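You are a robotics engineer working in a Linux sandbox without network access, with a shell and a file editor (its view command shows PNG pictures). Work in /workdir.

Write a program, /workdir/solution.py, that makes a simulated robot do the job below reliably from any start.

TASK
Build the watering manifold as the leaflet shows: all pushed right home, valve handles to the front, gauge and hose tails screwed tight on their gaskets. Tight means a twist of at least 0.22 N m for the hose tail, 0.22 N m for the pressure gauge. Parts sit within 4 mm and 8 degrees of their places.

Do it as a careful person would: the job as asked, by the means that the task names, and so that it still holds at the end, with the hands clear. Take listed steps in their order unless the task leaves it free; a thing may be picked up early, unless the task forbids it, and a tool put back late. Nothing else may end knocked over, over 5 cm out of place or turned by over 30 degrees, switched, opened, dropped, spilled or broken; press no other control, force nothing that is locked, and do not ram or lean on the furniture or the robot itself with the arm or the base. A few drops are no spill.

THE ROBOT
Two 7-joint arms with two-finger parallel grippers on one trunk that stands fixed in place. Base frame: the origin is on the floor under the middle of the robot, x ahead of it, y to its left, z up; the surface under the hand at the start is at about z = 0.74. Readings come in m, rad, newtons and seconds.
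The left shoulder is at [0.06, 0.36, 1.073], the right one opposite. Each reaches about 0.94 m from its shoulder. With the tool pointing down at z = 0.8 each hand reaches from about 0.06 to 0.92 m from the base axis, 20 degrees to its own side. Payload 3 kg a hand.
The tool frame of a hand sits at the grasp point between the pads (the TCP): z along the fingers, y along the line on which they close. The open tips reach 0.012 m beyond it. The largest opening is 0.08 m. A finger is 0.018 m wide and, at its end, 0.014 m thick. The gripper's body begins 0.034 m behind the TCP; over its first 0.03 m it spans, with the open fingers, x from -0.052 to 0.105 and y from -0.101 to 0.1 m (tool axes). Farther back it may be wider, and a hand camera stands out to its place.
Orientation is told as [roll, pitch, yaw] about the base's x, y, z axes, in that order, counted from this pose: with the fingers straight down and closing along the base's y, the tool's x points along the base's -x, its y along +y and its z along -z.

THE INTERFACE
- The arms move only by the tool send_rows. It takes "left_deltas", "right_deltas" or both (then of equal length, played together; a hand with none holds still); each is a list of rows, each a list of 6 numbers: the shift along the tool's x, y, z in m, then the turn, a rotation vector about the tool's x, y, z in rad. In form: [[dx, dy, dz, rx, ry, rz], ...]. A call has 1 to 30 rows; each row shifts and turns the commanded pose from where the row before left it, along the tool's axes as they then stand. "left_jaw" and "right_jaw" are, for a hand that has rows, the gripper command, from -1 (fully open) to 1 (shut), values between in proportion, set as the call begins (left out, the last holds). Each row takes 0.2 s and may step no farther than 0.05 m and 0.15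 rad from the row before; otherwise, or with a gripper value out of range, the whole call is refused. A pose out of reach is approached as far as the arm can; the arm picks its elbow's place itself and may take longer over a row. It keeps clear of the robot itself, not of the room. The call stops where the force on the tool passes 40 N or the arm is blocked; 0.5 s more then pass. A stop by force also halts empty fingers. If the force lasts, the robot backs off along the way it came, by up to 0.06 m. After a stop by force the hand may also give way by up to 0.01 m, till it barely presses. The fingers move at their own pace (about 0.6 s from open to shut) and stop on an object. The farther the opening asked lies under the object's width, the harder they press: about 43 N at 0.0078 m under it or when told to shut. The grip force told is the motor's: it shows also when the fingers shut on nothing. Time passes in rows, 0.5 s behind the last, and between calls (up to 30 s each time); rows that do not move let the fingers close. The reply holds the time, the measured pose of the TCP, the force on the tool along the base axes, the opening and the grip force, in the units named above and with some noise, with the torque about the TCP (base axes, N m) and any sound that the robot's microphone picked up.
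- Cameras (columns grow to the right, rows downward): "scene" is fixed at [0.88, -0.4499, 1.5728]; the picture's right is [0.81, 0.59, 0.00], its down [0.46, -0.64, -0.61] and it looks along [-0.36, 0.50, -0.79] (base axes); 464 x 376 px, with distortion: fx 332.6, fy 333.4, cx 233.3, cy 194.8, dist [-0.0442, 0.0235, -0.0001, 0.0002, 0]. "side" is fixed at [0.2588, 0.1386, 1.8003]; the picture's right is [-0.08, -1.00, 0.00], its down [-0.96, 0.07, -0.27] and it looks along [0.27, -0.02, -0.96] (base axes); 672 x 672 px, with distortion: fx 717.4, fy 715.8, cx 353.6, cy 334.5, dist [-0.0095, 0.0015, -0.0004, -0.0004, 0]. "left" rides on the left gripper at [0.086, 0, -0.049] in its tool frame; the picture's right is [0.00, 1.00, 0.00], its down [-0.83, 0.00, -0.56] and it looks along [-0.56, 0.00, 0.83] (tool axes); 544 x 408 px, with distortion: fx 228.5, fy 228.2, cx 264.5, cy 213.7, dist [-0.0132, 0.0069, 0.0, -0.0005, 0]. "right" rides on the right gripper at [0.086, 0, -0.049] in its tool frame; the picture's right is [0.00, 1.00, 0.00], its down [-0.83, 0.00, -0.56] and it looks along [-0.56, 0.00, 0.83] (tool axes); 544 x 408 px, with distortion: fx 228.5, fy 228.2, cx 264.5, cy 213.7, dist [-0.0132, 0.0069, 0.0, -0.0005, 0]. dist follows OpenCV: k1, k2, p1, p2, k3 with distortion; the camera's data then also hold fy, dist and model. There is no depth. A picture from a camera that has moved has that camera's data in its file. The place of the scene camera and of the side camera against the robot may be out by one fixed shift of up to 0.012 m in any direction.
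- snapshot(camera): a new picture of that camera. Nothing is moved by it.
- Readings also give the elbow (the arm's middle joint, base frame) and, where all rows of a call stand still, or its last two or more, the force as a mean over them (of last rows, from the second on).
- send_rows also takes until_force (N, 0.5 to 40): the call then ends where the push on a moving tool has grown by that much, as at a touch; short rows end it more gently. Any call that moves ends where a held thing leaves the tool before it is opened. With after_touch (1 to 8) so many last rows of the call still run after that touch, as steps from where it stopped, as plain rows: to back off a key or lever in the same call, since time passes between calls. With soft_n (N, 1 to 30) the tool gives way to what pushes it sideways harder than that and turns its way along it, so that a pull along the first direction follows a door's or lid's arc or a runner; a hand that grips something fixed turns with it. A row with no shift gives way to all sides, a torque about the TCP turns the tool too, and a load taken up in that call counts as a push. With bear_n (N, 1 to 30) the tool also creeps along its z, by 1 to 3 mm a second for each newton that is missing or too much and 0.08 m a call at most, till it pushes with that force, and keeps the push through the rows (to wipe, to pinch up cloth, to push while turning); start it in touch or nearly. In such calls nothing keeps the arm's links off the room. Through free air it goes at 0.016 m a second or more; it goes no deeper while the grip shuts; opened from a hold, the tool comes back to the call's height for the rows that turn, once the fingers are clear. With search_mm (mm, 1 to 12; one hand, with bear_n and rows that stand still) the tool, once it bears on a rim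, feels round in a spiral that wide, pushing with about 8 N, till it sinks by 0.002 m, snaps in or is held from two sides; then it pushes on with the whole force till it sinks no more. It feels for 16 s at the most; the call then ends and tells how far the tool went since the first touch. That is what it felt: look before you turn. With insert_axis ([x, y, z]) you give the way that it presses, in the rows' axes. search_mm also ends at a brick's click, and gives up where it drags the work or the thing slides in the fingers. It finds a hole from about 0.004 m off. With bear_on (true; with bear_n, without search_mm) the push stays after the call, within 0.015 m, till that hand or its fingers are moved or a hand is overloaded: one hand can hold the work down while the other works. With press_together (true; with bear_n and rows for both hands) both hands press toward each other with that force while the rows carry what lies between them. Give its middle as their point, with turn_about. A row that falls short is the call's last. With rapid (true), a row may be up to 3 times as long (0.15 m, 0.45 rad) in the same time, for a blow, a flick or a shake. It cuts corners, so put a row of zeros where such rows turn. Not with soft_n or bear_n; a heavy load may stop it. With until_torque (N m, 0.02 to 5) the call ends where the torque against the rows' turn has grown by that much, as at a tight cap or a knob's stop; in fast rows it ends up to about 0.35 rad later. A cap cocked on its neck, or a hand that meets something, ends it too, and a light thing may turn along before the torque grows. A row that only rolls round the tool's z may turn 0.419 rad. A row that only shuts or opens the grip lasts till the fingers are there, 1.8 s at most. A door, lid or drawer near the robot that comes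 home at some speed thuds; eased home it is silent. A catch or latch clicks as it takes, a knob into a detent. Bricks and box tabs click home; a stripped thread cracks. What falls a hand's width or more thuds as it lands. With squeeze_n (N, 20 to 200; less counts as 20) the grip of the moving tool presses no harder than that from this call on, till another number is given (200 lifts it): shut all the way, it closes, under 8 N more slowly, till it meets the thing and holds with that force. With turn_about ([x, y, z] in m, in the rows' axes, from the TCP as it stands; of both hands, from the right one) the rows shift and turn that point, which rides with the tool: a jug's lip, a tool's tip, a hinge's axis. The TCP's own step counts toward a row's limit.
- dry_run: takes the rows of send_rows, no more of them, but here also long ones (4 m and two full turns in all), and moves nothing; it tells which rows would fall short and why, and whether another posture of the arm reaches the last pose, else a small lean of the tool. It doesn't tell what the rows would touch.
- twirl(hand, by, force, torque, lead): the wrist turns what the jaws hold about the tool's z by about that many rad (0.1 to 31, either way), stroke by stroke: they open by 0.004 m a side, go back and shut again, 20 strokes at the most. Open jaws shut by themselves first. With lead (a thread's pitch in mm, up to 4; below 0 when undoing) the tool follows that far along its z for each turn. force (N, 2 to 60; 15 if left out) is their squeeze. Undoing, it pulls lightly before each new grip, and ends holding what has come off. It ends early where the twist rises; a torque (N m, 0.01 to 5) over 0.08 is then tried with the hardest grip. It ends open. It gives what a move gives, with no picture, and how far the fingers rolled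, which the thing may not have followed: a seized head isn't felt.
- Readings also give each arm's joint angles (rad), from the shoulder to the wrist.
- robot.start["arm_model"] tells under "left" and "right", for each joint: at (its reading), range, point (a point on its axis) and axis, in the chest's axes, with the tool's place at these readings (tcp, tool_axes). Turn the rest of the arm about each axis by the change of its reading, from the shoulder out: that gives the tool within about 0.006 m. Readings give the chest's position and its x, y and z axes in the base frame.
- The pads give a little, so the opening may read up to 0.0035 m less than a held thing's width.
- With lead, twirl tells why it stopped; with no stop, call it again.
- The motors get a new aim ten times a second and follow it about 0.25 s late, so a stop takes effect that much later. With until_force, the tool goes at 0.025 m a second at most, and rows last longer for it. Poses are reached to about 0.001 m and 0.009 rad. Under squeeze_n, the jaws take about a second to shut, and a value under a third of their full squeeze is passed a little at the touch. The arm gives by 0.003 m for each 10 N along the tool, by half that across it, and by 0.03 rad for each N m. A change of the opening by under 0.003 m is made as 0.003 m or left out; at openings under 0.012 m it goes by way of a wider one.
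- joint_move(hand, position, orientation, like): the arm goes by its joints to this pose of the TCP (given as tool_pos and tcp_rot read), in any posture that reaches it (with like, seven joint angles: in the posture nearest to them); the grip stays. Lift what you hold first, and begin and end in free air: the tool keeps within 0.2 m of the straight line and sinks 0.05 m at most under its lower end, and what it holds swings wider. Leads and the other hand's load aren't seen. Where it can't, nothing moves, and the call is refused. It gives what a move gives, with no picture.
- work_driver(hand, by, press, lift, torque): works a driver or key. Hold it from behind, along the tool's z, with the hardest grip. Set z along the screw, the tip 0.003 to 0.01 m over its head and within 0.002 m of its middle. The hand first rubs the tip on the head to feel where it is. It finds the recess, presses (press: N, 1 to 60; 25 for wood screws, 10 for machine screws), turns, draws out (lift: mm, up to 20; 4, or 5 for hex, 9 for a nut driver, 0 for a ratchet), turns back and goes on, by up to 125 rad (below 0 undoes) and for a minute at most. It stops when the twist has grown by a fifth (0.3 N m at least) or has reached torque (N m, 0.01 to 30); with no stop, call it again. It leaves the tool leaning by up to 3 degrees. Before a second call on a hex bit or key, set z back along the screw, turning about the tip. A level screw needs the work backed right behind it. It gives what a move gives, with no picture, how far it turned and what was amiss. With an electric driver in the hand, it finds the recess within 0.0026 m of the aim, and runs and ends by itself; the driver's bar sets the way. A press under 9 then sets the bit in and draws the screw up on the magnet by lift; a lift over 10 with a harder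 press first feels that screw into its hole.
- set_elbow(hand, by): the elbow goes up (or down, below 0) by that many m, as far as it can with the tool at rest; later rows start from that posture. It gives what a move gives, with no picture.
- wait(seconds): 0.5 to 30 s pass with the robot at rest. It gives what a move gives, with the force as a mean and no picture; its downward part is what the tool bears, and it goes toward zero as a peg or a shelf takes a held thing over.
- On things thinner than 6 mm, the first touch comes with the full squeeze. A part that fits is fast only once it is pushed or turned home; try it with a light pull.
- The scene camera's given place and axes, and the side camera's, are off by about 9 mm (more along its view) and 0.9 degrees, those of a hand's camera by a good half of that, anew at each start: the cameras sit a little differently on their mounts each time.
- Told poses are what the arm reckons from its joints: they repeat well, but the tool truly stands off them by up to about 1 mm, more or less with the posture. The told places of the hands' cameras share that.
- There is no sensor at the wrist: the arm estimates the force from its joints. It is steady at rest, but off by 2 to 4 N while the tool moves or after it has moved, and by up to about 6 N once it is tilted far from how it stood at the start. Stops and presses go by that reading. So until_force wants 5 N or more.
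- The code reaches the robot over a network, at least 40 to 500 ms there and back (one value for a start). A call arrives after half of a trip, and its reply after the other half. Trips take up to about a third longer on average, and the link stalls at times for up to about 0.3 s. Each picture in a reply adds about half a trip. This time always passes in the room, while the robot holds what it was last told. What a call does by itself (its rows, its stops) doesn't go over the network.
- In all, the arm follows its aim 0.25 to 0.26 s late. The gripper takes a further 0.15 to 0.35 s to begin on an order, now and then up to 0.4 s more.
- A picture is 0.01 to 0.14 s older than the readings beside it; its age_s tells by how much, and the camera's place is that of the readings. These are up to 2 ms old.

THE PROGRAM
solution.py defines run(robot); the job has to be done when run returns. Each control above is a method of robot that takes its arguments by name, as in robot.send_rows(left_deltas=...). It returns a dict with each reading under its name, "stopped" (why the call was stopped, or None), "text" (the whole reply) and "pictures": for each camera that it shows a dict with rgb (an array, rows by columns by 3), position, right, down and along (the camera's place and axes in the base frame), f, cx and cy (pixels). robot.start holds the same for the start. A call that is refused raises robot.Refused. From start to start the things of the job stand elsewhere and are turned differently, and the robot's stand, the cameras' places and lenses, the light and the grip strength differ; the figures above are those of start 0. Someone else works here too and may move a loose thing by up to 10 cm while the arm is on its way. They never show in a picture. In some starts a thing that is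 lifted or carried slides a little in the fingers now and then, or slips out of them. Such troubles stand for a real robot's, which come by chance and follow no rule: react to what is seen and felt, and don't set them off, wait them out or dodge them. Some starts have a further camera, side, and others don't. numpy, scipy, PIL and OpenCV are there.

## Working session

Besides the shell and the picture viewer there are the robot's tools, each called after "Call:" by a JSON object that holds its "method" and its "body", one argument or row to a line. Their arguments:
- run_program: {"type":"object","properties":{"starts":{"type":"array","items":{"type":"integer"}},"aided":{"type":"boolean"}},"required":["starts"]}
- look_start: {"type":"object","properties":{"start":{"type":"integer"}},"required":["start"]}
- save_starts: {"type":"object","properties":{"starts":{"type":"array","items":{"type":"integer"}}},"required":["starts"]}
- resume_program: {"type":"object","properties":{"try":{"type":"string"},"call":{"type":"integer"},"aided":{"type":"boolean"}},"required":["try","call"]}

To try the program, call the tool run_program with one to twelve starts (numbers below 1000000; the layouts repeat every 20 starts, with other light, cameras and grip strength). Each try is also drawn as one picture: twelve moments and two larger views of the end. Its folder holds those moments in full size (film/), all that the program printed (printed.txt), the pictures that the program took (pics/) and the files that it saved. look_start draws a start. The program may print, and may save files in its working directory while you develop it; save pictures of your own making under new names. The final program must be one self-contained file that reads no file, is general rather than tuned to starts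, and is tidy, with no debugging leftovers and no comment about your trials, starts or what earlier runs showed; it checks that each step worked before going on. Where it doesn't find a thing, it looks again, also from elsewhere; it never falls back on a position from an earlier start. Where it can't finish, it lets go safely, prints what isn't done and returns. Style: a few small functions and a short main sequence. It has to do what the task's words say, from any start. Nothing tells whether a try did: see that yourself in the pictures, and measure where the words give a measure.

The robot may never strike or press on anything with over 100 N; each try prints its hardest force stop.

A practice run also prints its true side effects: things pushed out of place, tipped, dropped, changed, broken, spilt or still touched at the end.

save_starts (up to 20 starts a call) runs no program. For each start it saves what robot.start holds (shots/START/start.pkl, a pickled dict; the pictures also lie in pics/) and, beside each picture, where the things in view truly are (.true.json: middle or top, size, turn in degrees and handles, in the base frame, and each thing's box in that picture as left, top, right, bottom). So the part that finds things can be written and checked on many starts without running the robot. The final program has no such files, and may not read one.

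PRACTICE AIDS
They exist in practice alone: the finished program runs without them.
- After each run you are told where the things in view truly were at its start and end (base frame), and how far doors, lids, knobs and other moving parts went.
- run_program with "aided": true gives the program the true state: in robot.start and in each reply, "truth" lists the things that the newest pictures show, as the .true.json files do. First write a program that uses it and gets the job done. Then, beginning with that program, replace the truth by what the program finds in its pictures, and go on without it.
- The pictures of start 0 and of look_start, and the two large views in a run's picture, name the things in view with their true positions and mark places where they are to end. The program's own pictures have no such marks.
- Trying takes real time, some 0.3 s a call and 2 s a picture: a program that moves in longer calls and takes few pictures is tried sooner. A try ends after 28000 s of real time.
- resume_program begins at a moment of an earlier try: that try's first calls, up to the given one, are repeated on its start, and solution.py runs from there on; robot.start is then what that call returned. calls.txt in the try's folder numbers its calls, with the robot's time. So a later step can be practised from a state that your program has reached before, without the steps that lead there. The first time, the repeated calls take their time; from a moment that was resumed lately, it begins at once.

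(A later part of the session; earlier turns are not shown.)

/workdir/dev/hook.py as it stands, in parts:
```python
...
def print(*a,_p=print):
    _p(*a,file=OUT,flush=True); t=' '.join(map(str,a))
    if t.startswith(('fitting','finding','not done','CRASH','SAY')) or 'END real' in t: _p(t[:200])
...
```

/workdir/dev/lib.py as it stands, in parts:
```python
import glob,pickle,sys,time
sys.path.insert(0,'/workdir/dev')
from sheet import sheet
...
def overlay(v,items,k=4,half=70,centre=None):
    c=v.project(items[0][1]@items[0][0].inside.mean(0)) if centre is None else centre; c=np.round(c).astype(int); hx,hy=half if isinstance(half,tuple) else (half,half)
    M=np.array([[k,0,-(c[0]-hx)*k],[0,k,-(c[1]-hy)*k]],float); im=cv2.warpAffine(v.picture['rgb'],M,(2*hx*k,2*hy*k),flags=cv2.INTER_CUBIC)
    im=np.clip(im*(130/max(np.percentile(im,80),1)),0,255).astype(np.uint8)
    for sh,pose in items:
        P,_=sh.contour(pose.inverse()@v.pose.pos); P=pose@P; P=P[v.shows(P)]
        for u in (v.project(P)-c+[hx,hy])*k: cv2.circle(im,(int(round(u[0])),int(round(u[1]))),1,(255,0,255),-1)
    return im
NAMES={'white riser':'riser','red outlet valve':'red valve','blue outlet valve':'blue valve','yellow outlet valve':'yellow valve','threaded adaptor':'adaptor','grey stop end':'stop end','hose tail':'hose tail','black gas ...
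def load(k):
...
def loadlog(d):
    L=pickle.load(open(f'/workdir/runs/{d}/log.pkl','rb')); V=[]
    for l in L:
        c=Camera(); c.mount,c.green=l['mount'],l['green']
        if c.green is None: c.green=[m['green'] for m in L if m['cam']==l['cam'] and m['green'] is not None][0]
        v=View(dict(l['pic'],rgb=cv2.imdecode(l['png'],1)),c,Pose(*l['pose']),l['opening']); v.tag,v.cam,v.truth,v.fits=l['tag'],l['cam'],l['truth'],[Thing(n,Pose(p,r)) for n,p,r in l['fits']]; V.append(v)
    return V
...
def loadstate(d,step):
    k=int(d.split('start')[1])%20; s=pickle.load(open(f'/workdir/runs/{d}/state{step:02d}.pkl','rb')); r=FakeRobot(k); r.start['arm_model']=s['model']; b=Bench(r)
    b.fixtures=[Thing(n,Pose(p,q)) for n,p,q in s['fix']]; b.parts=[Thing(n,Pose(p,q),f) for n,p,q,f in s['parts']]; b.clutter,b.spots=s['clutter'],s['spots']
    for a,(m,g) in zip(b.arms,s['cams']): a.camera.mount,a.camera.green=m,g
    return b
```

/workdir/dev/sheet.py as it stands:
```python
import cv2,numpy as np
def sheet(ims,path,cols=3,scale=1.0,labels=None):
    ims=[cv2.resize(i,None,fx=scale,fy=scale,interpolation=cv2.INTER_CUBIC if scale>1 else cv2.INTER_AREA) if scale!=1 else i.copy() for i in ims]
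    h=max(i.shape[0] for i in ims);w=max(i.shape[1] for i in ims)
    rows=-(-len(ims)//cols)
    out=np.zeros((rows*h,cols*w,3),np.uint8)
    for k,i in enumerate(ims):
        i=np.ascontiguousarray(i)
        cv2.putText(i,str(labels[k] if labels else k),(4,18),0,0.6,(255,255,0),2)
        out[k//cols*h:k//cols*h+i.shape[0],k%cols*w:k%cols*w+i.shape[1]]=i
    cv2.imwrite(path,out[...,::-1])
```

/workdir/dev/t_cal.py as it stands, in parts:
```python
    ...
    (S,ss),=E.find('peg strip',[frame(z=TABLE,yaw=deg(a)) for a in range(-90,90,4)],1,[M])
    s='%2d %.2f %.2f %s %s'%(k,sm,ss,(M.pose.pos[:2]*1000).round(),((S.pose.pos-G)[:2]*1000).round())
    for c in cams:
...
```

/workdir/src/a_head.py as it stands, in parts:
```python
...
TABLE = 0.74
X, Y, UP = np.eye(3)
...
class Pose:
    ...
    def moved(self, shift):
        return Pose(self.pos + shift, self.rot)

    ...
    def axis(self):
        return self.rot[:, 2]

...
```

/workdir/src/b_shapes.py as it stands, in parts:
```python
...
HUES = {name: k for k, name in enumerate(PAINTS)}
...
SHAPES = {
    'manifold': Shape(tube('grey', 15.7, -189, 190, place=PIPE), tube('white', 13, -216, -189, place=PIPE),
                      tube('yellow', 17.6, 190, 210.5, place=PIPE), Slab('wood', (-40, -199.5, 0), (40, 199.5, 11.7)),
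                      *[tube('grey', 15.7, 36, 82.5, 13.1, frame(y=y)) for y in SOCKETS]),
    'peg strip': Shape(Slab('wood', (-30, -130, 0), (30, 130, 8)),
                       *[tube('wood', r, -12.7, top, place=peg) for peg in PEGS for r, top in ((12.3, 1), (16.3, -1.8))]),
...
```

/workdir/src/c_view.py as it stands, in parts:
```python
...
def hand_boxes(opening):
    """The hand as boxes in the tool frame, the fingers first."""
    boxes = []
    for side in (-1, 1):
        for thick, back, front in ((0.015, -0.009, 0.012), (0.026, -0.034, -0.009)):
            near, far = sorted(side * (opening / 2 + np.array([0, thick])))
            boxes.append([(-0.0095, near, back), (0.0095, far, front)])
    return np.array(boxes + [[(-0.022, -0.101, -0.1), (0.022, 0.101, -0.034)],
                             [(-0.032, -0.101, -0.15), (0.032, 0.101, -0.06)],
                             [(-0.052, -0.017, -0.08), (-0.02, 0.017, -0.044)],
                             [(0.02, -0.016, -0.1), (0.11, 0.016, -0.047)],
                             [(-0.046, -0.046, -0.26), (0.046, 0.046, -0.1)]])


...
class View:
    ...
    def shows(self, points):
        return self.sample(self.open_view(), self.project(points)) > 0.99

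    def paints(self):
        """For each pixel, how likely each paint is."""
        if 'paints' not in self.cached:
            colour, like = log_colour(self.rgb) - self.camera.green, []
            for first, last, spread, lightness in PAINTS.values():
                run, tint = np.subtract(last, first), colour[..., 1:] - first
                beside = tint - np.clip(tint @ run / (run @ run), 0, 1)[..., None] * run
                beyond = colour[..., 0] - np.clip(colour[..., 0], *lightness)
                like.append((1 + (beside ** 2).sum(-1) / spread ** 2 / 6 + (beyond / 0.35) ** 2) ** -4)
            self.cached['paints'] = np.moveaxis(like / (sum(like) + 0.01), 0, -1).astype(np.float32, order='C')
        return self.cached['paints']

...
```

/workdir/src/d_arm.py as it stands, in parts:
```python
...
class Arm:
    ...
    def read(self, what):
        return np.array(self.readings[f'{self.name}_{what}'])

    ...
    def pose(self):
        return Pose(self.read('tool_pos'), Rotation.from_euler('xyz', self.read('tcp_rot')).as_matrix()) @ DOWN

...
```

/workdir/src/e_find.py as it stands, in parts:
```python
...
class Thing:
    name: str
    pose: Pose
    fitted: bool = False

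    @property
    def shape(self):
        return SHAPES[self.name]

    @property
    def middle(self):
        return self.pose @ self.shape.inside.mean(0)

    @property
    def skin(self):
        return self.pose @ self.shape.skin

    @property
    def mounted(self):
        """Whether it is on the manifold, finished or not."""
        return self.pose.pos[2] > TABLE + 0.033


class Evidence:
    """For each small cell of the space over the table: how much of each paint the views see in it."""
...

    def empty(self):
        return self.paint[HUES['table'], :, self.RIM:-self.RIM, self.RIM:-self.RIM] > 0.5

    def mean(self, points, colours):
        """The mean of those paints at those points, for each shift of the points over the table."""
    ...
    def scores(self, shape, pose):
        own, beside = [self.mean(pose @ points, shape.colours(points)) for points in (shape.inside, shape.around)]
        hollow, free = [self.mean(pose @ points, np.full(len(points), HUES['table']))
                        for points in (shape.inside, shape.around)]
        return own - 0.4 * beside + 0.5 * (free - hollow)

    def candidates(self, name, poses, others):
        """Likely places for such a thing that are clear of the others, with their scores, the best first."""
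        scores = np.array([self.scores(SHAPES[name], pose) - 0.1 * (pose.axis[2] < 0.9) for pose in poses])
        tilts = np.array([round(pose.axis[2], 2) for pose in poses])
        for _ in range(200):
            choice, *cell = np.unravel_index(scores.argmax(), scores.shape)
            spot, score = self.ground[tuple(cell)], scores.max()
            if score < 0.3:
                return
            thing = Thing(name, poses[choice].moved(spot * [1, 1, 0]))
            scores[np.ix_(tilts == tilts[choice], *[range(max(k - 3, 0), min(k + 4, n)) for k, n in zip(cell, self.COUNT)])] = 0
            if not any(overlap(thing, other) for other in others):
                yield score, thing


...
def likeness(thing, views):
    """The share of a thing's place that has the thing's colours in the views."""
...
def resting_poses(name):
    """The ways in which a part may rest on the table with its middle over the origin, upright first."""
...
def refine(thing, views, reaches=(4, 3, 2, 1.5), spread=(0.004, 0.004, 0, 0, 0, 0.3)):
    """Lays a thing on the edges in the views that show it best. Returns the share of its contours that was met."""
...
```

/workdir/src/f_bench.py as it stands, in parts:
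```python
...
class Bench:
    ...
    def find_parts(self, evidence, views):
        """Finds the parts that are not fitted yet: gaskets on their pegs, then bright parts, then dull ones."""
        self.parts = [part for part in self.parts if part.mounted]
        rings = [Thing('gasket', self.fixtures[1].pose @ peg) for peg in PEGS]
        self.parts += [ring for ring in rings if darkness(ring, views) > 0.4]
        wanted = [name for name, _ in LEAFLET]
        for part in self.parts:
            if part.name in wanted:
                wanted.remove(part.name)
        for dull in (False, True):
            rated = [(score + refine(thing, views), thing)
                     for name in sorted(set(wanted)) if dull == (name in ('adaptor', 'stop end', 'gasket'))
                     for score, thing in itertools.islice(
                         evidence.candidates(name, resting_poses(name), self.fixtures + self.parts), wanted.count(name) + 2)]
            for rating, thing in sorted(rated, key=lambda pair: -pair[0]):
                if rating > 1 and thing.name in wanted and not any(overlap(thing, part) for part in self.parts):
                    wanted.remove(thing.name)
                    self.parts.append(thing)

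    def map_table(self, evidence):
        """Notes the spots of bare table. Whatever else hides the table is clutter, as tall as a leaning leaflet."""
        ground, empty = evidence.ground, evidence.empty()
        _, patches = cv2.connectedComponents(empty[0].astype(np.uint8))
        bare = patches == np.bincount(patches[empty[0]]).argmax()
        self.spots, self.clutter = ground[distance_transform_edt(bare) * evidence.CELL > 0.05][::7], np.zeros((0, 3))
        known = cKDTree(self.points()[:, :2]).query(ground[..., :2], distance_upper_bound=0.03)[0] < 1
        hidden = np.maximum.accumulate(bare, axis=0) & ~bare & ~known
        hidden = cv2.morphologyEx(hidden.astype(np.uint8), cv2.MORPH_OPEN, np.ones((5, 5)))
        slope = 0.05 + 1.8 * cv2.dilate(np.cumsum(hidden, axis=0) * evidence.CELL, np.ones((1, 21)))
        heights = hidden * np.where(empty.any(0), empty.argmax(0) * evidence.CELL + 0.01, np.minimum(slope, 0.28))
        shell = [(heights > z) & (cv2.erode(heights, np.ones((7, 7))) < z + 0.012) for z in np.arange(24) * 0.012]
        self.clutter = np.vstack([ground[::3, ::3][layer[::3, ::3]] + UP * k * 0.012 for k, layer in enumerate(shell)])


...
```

View /workdir/v/a.png

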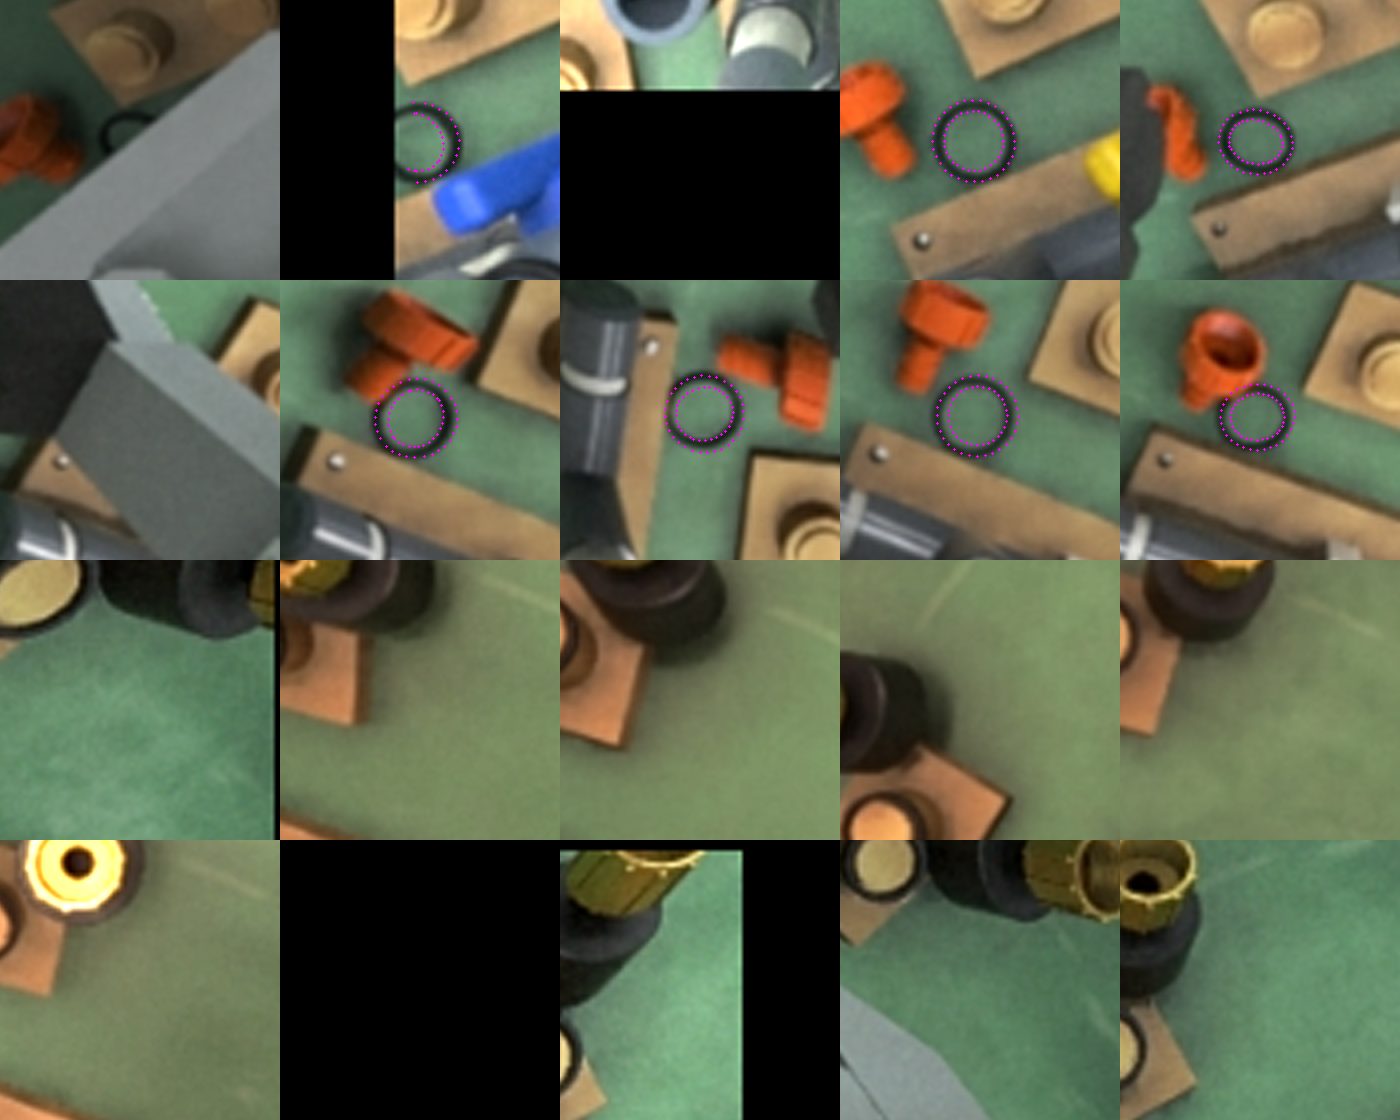

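```bash
cd /workdir; cat > /tmp/b.py <<'E'
import sys; sys.path.insert(0,'/workdir/dev')
from lib import *
FREE=(0.004,0.004,0.004,0.15,0.15,0.3)
for d,a,step,name in (('041_start11',127,12,'gasket'),('041_start6',23,0,'gauge'),('041_start6',60,5,'red valve'),('041_start6',60,5,'blue valve'),('041_start6',60,5,'yellow valve')):
    V=loadlog(d)[a:a+10]; print(d,name,[v.tag for v in V][::9]); b=loadstate(d,step); t0=time.time(); E=Evidence(V); print(time.time()-t0)
    if name=='gasket':
        s=E.scores(SHAPES[name],resting_poses(name)[0]); i=np.round((np.array([0.559,-0.057])-E.LOW[:2])/E.CELL).astype(int); print(s[i[0]-2:i[0]+3,i[1]-2:i[1]+3],s.max())
    for score,t in itertools.islice(E.candidates(name,resting_poses(name),b.fixtures),4):
        u=replace(t); m=refine(t,V); m2=refine(u,V,(8,6,4,3,2,1.5),FREE); print('  %.2f %.2f'%(score,m),t.middle,t.pose.axis,'free %.2f'%m2,u.middle,u.pose.axis)
    print([(t['name'],t['centre'],t['yaw'],t['tilt']) for v in V[:1] for t in v.truth if name.split()[0] in t['name']])
E
python /tmp/b.py; grep -n "STEP\|fitting" runs/041_start6/full.txt | cut -c1-150
```

```text
041_start11 gasket ['look_from', 'look_from']
2.40140438079834
[[-0.065  -0.1203 -0.1367 -0.1223 -0.0949]
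 [-0.1298 -0.1545 -0.1635 -0.15   -0.1259]
 [-0.1594 -0.1556 -0.1513 -0.1392 -0.1275]
 [-0.1382 -0.1361 -0.1052 -0.0873 -0.0715]
 [-0.1185 -0.0995 -0.0632 -0.0469 -0.036 ]] 0.520902448684733
  0.52 0.13 [ 0.1817 -0.2503  0.742 ] [0. 0. 1.] free 0.20 [ 0.1777 -0.2463  0.7419] [ 0.0886 -0.0823  0.9927]
  0.52 0.10 [ 0.1811 -0.2795  0.742 ] [0. 0. 1.] free 0.19 [ 0.1772 -0.2814  0.741 ] [0.0642 0.0378 0.9972]
  0.51 0.12 [ 0.1821 -0.2625  0.742 ] [0. 0. 1.] free 0.19 [ 0.178  -0.2634  0.7431] [ 0.0207 -0.0405  0.999 ]
  0.50 0.14 [ 0.1819 -0.1884  0.742 ] [0. 0. 1.] free 0.18 [ 0.183  -0.1899  0.7509] [-0.2097  0.0135  0.9777]
[('black gasket', [0.618, 0.148, 0.905], -110.0, 0), ('black gasket', [0.619, 0.052, 0.905], -105.0, 0), ('black gasket', [0.619, 0.242, 0.905], -48.0, 0), ('black gasket', [0.559, -0.057, 0.742], -61.0, 0)]
041_start6 gauge ['look_from', 'look_from']
2.339059591293335
  0.50 0.18 [0.8225 0.1469 0.7675] [0. 0. 1.] free 0.25 [0.8259 0.1473 0.7554] [-0.3081 -0.0695  0.9488]
  0.47 0.40 [0.4569 0.0705 0.7565] [ 0. -0. -1.] free 0.80 [0.4597 0.0713 0.7627] [ 0.2733 -0.0423 -0.961 ]
  0.47 0.32 [0.4617 0.0712 0.7652] [0.9395 0.0175 0.342 ] free 0.38 [0.46   0.0721 0.756 ] [ 0.863  -0.0846  0.4981]
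  0.45 0.24 [0.8288 0.1497 0.7652] [ 0.9397 -0.0076  0.342 ] free 0.23 [0.826  0.1492 0.7681] [ 0.8456 -0.0641  0.53  ]
[]
041_start6 red valve ['look_from', 'look_from']
2.3055834770202637
  0.87 0.54 [0.7158 0.2046 0.7555] [0.6004 0.7997 0.    ] free 0.61 [0.7152 0.2051 0.758 ] [ 0.5881  0.8074 -0.0476]
  0.71 0.76 [0.4747 0.323  0.7771] [0. 0. 1.] free 0.77 [0.4747 0.323  0.777 ] [-0.0024  0.0044  1.    ]
  0.71 0.76 [0.5661 0.2463 0.7771] [0. 0. 1.] free 0.76 [0.566  0.2462 0.7776] [0.0049 0.0079 1.    ]
  0.69 0.28 [0.7263 0.2194 0.7564] [-0.4961 -0.8682  0.    ] free 0.35 [0.7244 0.2183 0.7581] [-0.5524 -0.828   0.096 ]
[('red outlet valve', [0.712, 0.21, 0.758], -35.0, 90)]
041_start6 blue valve ['look_from', 'look_from']
2.397855281829834
  1.08 0.76 [0.4747 0.323  0.7771] [0. 0. 1.] free 0.77 [0.4747 0.323  0.777 ] [-0.0024  0.0044  1.    ]
  0.71 0.76 [0.5661 0.2463 0.7771] [0. 0. 1.] free 0.76 [0.566  0.2462 0.7776] [0.0049 0.0079 1.    ]
  0.64 0.54 [0.7158 0.2046 0.7555] [0.6003 0.7998 0.    ] free 0.61 [0.7152 0.2051 0.758 ] [ 0.5872  0.8081 -0.0477]
  0.57 0.29 [0.4746 0.3403 0.7771] [0. 0. 1.] free 0.28 [0.4746 0.3399 0.7769] [0.0064 0.0117 0.9999]
[('blue outlet valve', [0.477, 0.322, 0.778], -113.0, 0)]
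041_start6 yellow valve ['look_from', 'look_from']
2.1787314414978027
  1.11 0.76 [0.5661 0.2463 0.7771] [0. 0. 1.] free 0.76 [0.566  0.2462 0.7776] [0.0049 0.0079 1.    ]
  0.71 0.76 [0.4747 0.323  0.7771] [0. 0. 1.] free 0.77 [0.4747 0.323  0.777 ] [-0.0024  0.0044  1.    ]
  0.63 0.54 [0.7158 0.2046 0.7555] [0.6004 0.7997 0.    ] free 0.61 [0.7152 0.2051 0.758 ] [ 0.5881  0.8074 -0.0476]
  0.58 0.38 [0.5624 0.2356 0.7771] [0. 0. 1.] free 0.38 [0.5625 0.236  0.7765] [0.0095 0.0051 0.9999]
[('yellow outlet valve', [0.569, 0.247, 0.778], -94.0, 0)]
4:  79 #43 STEP 0 stop end
9:fitting the stop end: the right hand did not get there: stopped in row 3 (right hand): the held thing left the tool; the commanded pose is now the m
25: 259 #128 STEP 1 riser
34: 295 #147 STEP 2 riser
44: 332 #169 STEP 3 riser
53: 370 #193 STEP 4 riser
62: 415 #219 STEP 5 red valve
67:fitting the red valve: the left hand did not get there: stopped in row 4 (left hand): the held thing left the tool; the commanded pose is now the m
73:fitting the red valve: the fingers did not close on the red valve
78:fitting the red valve: the fingers did not close on the red valve
83:fitting the red valve: the fingers did not close on the red valve
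88:fitting the red valve: the fingers did not close on the red valve
93:fitting the red valve: the fingers did not close on the red valve
94:not done: fitting the red valve, and what comes after it
```

```bash
cd /workdir; cat > /tmp/b.py <<'E'
import sys; sys.path.insert(0,'/workdir/dev')
from lib import *
FREE=(0.004,0.004,0.004,0.15,0.15,0.3)
A=loadlog('041_start6'); print([(i,v.tag) for i,v in enumerate(A)][54:73])
V=A[60:70]; b=loadstate('041_start6',5); E=Evidence(V); name='red valve'
R=[]
for p in resting_poses(name)[12:]:
    s=E.scores(SHAPES[name],p); c=np.unravel_index(s.argmax(),s.shape); R.append((s.max(),Thing(name,p.moved(E.ground[c]*[1,1,0]))))
R.sort(key=lambda r:-r[0]); ims=[]
for s,t in R[:8]:
    m=refine(t,V,(8,6,4,3,2,1.5),FREE); print('%.2f %.2f like %.2f'%(s,m,likeness(t,V)),t.middle,t.pose.axis,t.pose.rot[:,0]); t.m=m
for s,t in sorted(R[:8],key=lambda r:-r[1].m)[:3]:
    vs=sorted([v for v in V+[A[70]] if v.shows(t.middle[None])[0]],key=lambda v:np.linalg.norm(v.pose.pos-t.middle))[:4]
    ims.append(np.hstack([overlay(v,[(t.shape,t.pose)],k=3,half=55) for v in vs]))
cv2.imwrite('v/a.png',np.vstack(ims)[...,::-1])
E
python /tmp/b.py; sed -n 62,80p runs/041_start6/full.txt | cut -c1-220
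```

```text
[(54, 'present'), (55, 'confirm'), (56, 'take'), (57, 'take'), (58, 'look_from'), (59, 'look_from'), (60, 'look_from'), (61, 'look_from'), (62, 'look_from'), (63, 'look_from'), (64, 'look_from'), (65, 'look_from'), (66, 'look_from'), (67, 'look_from'), (68, 'look_from'), (69, 'look_from'), (70, 'take'), (71, 'look_from'), (72, 'look_from')]
0.97 0.61 like 0.72 [0.7152 0.2051 0.758 ] [ 0.5881  0.8074 -0.0476] [ 0.7527 -0.5678 -0.3333]
0.93 0.73 like 0.70 [0.7176 0.207  0.757 ] [-0.5713 -0.8207  0.0049] [ 0.78   -0.5448 -0.3079]
0.82 0.51 like 0.70 [0.719  0.2093 0.7566] [-0.593  -0.7627  0.2584] [ 0.7078 -0.6467 -0.2843]
0.79 0.25 like 0.55 [0.7137 0.1925 0.7514] [ 0.1     0.9922 -0.075 ] [ 0.9533 -0.1171 -0.2785]
0.78 0.35 like 0.70 [0.7153 0.2025 0.7557] [0.7015 0.7126 0.0036] [ 0.691  -0.679  -0.2481]
0.70 0.33 like 0.41 [0.7234 0.2061 0.7604] [-0.5905  0.8001  0.1056] [ 0.716   0.5797 -0.3889]
0.67 0.28 like 0.49 [0.7238 0.2068 0.7494] [-0.9501 -0.1148  0.2899] [ 0.0235 -0.9535 -0.3006]
0.63 0.27 like 0.28 [0.7206 0.2045 0.7588] [-0.7686  0.5683  0.2937] [ 0.4443  0.8046 -0.3941]
 415 #219 STEP 5 red valve
 415 #219 push_on red valve left cost 0.4 tilts 0 0 yaws -10 -30 [737.7 198.5 740. ] -> [619.2 142.1 841. ]
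 421 #222   v56 take red valve met 0.59 [737.4 199.2 740. ] d [-0.2  0.7  0. ] [0.  0.  1.7] true [0.727, 0.195, 0.778] y-70 t0
 430 #227     held w 0.0400 f 28.2
 430 #228     send_rows left [737.1 198.6 944.2] F [0.4, 0.8, -0.2] w 0.0 stopped in row 4 (left hand): the held thing left the tool 
fitting the red valve: the left hand did not get there: stopped in row 4 (left hand): the held thing left the tool; the commanded pose is now the measured one
 432 #228     let go gap 52.9 free_hands
 448 #239   v58 look_at_stem red valve NOT SEEN met 0.17 like 0.06 d [0. 0. 0.] [0. 0. 0.] true [0.712, 0.21, 0.758] y-35 t90
 488 #260 survey 16 ['hose tail', 'red valve']
 488 #260 shift_aside red valve left cost 3.7 tilts 42 47 yaws 53 -66 [682.4 183.2 761.1] -> [478.5 182.5 741. ]
 506 #264   v70 take red valve met 0.54 [680.8 187.5 761.1] d [-1.6  4.3  0. ] [-0.  -0.  -3.1] true [0.712, 0.21, 0.758] y-35 t90
fitting the red valve: the fingers did not close on the red valve
 531 #278   v71 look_at_stem red valve NOT SEEN met 0.17 like 0.06 d [0. 0. 0.] [0. 0. 0.] true [0.711, 0.207, 0.758] y-40 t90
 570 #299 survey 16 ['hose tail', 'red valve']
 570 #299 shift_aside red valve left cost 3.7 tilts 42 47 yaws 51 -68 [679.9 182.8 761.1] -> [466.9 198.2 741. ]
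 588 #303   v83 take red valve met 0.51 [677.8 187.6 761.1] d [-2.1  4.8  0. ] [ 0.  -0.  -5.7] true [0.711, 0.207, 0.758] y-40 t90
fitting the red valve: the fingers did not close on the red valve
 612 #317   v84 look_at_stem red valve NOT SEEN met 0.17 like 0.06 d [0. 0. 0.] [0. 0. 0.] true [0.71, 0.206, 0.757] y-44 t90
 651 #338 survey 16 ['hose tail', 'red valve']
```

View /workdir/v/a.png

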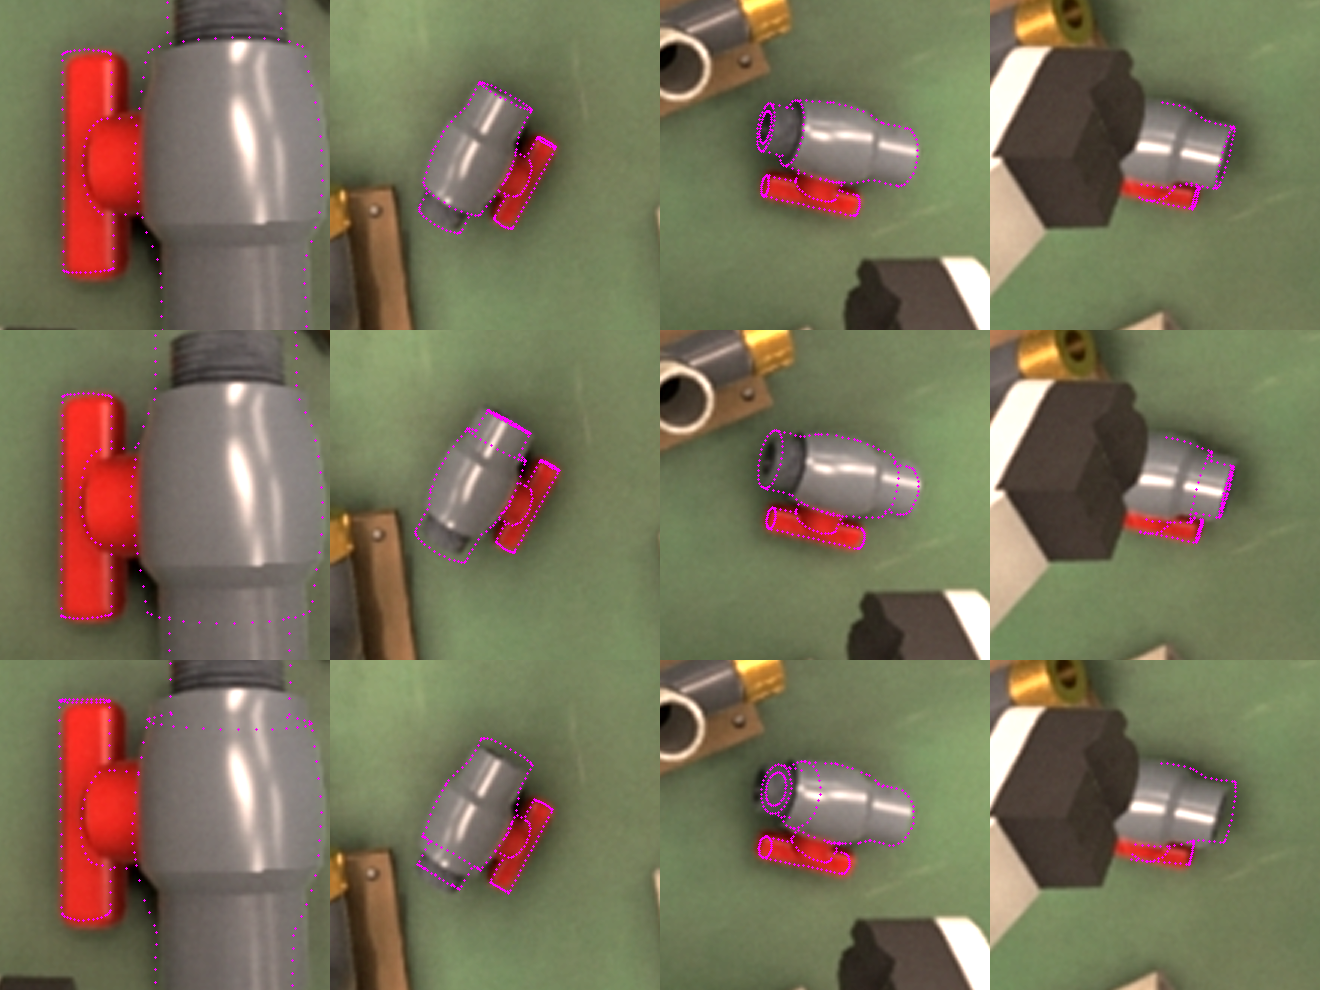

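```bash
cd /workdir; cp -r src /tmp/src_041; python - <<'P'
import re
def sub(f,a,b,n=1):
    s=open(f).read(); assert s.count(a)>=1,(f,a); assert n==0 or s.count(a)==n,(f,a,s.count(a)); open(f,'w').write(s.replace(a,b))
# ---- view
f='src/c_view.py'
sub(f,"[(-0.032, -0.101, -0.15), (0.032, 0.101, -0.06)]","[(-0.034, -0.101, -0.15), (0.034, 0.101, -0.06)]")
sub(f,'''        """For each pixel, how likely each paint is."""''','''        """For each pixel, how likely each paint is. A thin dark line counts as black, however blurred."""''')
sub(f,'''            self.cached['paints'] = np.moveaxis(like / (sum(like) + 0.01), 0, -1).astype(np.float32, order='C')
''','''            dip = cv2.morphologyEx(colour[..., 0], cv2.MORPH_BLACKHAT, np.ones((9, 9)))
            line = np.clip(dip / 0.4 - 0.5, 0, 1)
            shares = like / (sum(like) + 0.01) * (1 - line)
            shares[HUES['black']] += line
            self.cached['paints'] = np.moveaxis(shares, 0, -1).astype(np.float32, order='C')
''')
# ---- find
f='src/e_find.py'
sub(f,'''    fitted: bool = False
''','''    mounted: bool = False  # on the manifold, finished or not
    fitted: bool = False
''')
sub(f,'''
    @property
    def mounted(self):
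        """Whether it is on the manifold, finished or not."""
        return self.pose.pos[2] > TABLE + 0.033
''','')
sub(f,'''
    def empty(self):
        return self.paint[HUES['table'], :, self.RIM:-self.RIM, self.RIM:-self.RIM] > 0.5
''','''        self.empty = self.paint[HUES['table'], :, self.RIM:-self.RIM, self.RIM:-self.RIM] > 0.5
        _, patches = cv2.connectedComponents(self.empty[0].astype(np.uint8))
        self.bare = patches == np.bincount(patches[self.empty[0]], minlength=1).argmax()
''')
sub(f,'''        tilts = np.array([round(pose.axis[2], 2) for pose in poses])
''','''        scores *= distance_transform_edt(~self.bare) * self.CELL < 0.06
        axes = np.array([pose.axis for pose in poses])
''')
sub(f,'''            scores[np.ix_(tilts == tilts[choice], *[range(max(k - 3, 0), min(k + 4, n)) for k, n in zip(cell, self.COUNT)])] = 0
''','''            near = [range(max(k - 3, 0), min(k + 4, count)) for k, count in zip(cell, self.COUNT)]
            scores[np.ix_(axes @ axes[choice] > 0.7, *near)] = 0
''')
s=open(f).read()
s+='''

def search(name, count, evidence, views, others, level):
    """Rated guesses for count such parts at that level over the table. One that doesn't rest plainly may lean on something."""
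    others, poses = list(others), [pose.moved(UP * level) for pose in resting_poses(name)]
    for score, thing in itertools.islice(evidence.candidates(name, poses, others), count + 5):
        met = refine(thing, views)
        if thing.pose.tilt < 0.1 and score + met > 1.5:
            others.append(thing)
            count -= 1
        else:
            leaning = replace(thing)
            freely = refine(leaning, views, (8, 6, 4, 3, 2, 1.5), (0.004, 0.004, 0.004, 0.15, 0.15, 0.3))
            if freely > met + 0.1:
                thing, met = leaning, freely
        yield score + met, thing
        if not count:
            return
'''
open(f,'w').write(s)
# ---- bench
f='src/f_bench.py'
sub(f,'''        """Finds the parts that are not fitted yet: gaskets on their pegs, then bright parts, then dull ones."""''','''        """Finds the loose parts: gaskets on their pegs, bright parts, dull ones, and then any that lie on a board."""''')
sub(f,'''        for dull in (False, True):
            rated = [(score + refine(thing, views), thing)
                     for name in sorted(set(wanted)) if dull == (name in ('adaptor', 'stop end', 'gasket'))
                     for score, thing in itertools.islice(
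                         evidence.candidates(name, resting_poses(name), self.fixtures + self.parts), wanted.count(name) + 2)]
''','''        for level, dull in itertools.product((0, 0.01), (False, True)):
            rated = [guess for name in sorted(set(wanted)) if dull == (name in ('adaptor', 'stop end', 'gasket'))
                     for guess in search(name, wanted.count(name), evidence, views, self.fixtures + self.parts, level)]
''')
sub(f,'''        ground, empty = evidence.ground, evidence.empty()
        _, patches = cv2.connectedComponents(empty[0].astype(np.uint8))
        bare = patches == np.bincount(patches[empty[0]]).argmax()
''','''        ground, empty, bare = evidence.ground, evidence.empty, evidence.bare
''')
P
cat dev/t_plan.py dev/par.sh dev/t_plan2.py
```

```text
exec(open('/workdir/dev/lib.py').read())
from types import SimpleNamespace as NS
for k in map(int,sys.argv[1:]):
    V,cams,T,M,S=loadcal(k); V=[v for v in V if v.tag in('survey','cal')]
    B=Bench(NS(start=pickle.load(open(f'/workdir/shots/{k}/start.pkl','rb')))); B.fixtures=[M,S]
    t0=time.time(); E=Evidence(V); B.find_parts(E,V); B.map_table(E); t1=time.time()
    pickle.dump(dict(parts=[(t.name,t.pose.pos,t.pose.rot) for t in B.parts],clutter=B.clutter,spots=B.spots),open(f'/workdir/dev/cal/bench{k}.pkl','wb'))
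    bad=[]
    for x in T:
        if x['name'] in NAMES and x['name']!='pressure gauge':
            c=[t for t in B.parts if t.name==NAMES[x['name']] and np.linalg.norm((t.middle-x['centre'])[:2])<0.014]
            if not c: bad.append(x['name'])
    print(k,len(B.parts),len(B.clutter),len(B.spots),bad,[round(darkness(Thing('gasket',S.pose@p),V),2) for p in PEGS],'%.0f'%(t1-t0))
#!/bin/bash
export OMP_NUM_THREADS=1 OPENBLAS_NUM_THREADS=1; cd /workdir
python $1 0 1 2 3 4 5 6 7 8 9 > /tmp/a.txt 2>&1 &  python $1 10 11 12 13 14 15 16 17 18 19 > /tmp/b.txt 2>&1; wait; cat /tmp/a.txt /tmp/b.txt
exec(open('/workdir/dev/lib.py').read())
from types import SimpleNamespace as NS
def loadbench(k):
    c=pickle.load(open(f'/workdir/dev/cal/{k}.pkl','rb')); d=pickle.load(open(f'/workdir/dev/cal/bench{k}.pkl','rb'))
    B=Bench(NS(start=pickle.load(open(f'/workdir/shots/{k}/start.pkl','rb')))); B.fixtures=[Thing('manifold',Pose(*c['M'])),Thing('peg strip',Pose(*c['S']))]
    B.parts=[Thing(n,Pose(p,r)) for n,p,r in d['parts']]; B.clutter=d['clutter']; B.spots=d['spots']; return B
def desc(p): 
    a=p.thing.pose@p.grip; b=p.goal@p.grip
    return '%s%.1f(%d/%d)'%(p.arm.name[0],p.cost,180-np.degrees(a.tilt),180-np.degrees(b.tilt))
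def take(bench,p): pass
def park(b,a): pass
def put_down(bench,p):
    global s
    thing=p.thing; s+=' ASIDE[%s %s t%d %s]'%(thing.name,desc(p),np.degrees(p.goal.tilt),p.goal.pos[:2].round(2)); thing.pose=frame(*p.goal.pos[:2],TABLE,p.goal.yaw) if p.goal.tilt<0.7 else p.goal
Arm.reaches=lambda s,p:True
for k in map(int,sys.argv[1:]):
    B=loadbench(k); s='%2d'%k; t0=time.time()
    try:
        for name,place in LEAFLET:
            home=B.fixtures[0].pose@place
            if name in('hose tail','gauge'):
                stem=min([p for p in B.parts if p.fitted and p.name.split()[-1] in('valve','adaptor')],key=lambda p:np.linalg.norm(p.pose.pos-home.pos))
                choose_twirlers(B,stem,Thing(name,home)); c,h=hold_path(B,B.arms[0],stem,Thing(name,home))
                s+=' H%.1f(%d,%d)'%(c,np.degrees((h[-1]@DOWN).yaw),180-np.degrees(h[-1].tilt)) if h else ' NOHOLD'
            p=arrange(B,name,home,B.arms,deg([0,-10,10]) if name=='gasket' else PITCHES[:1] if name in('hose tail','gauge') else PITCHES)
            s+=' '+name[:2]+':'+desc(p); p.thing.pose=p.goal; p.thing.fitted=True
    except Trouble as e: s+=' TROUBLE '+str(e)
    print(s.replace('(0/0)',''),'%.0fs'%(time.time()-t0),flush=True)
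```

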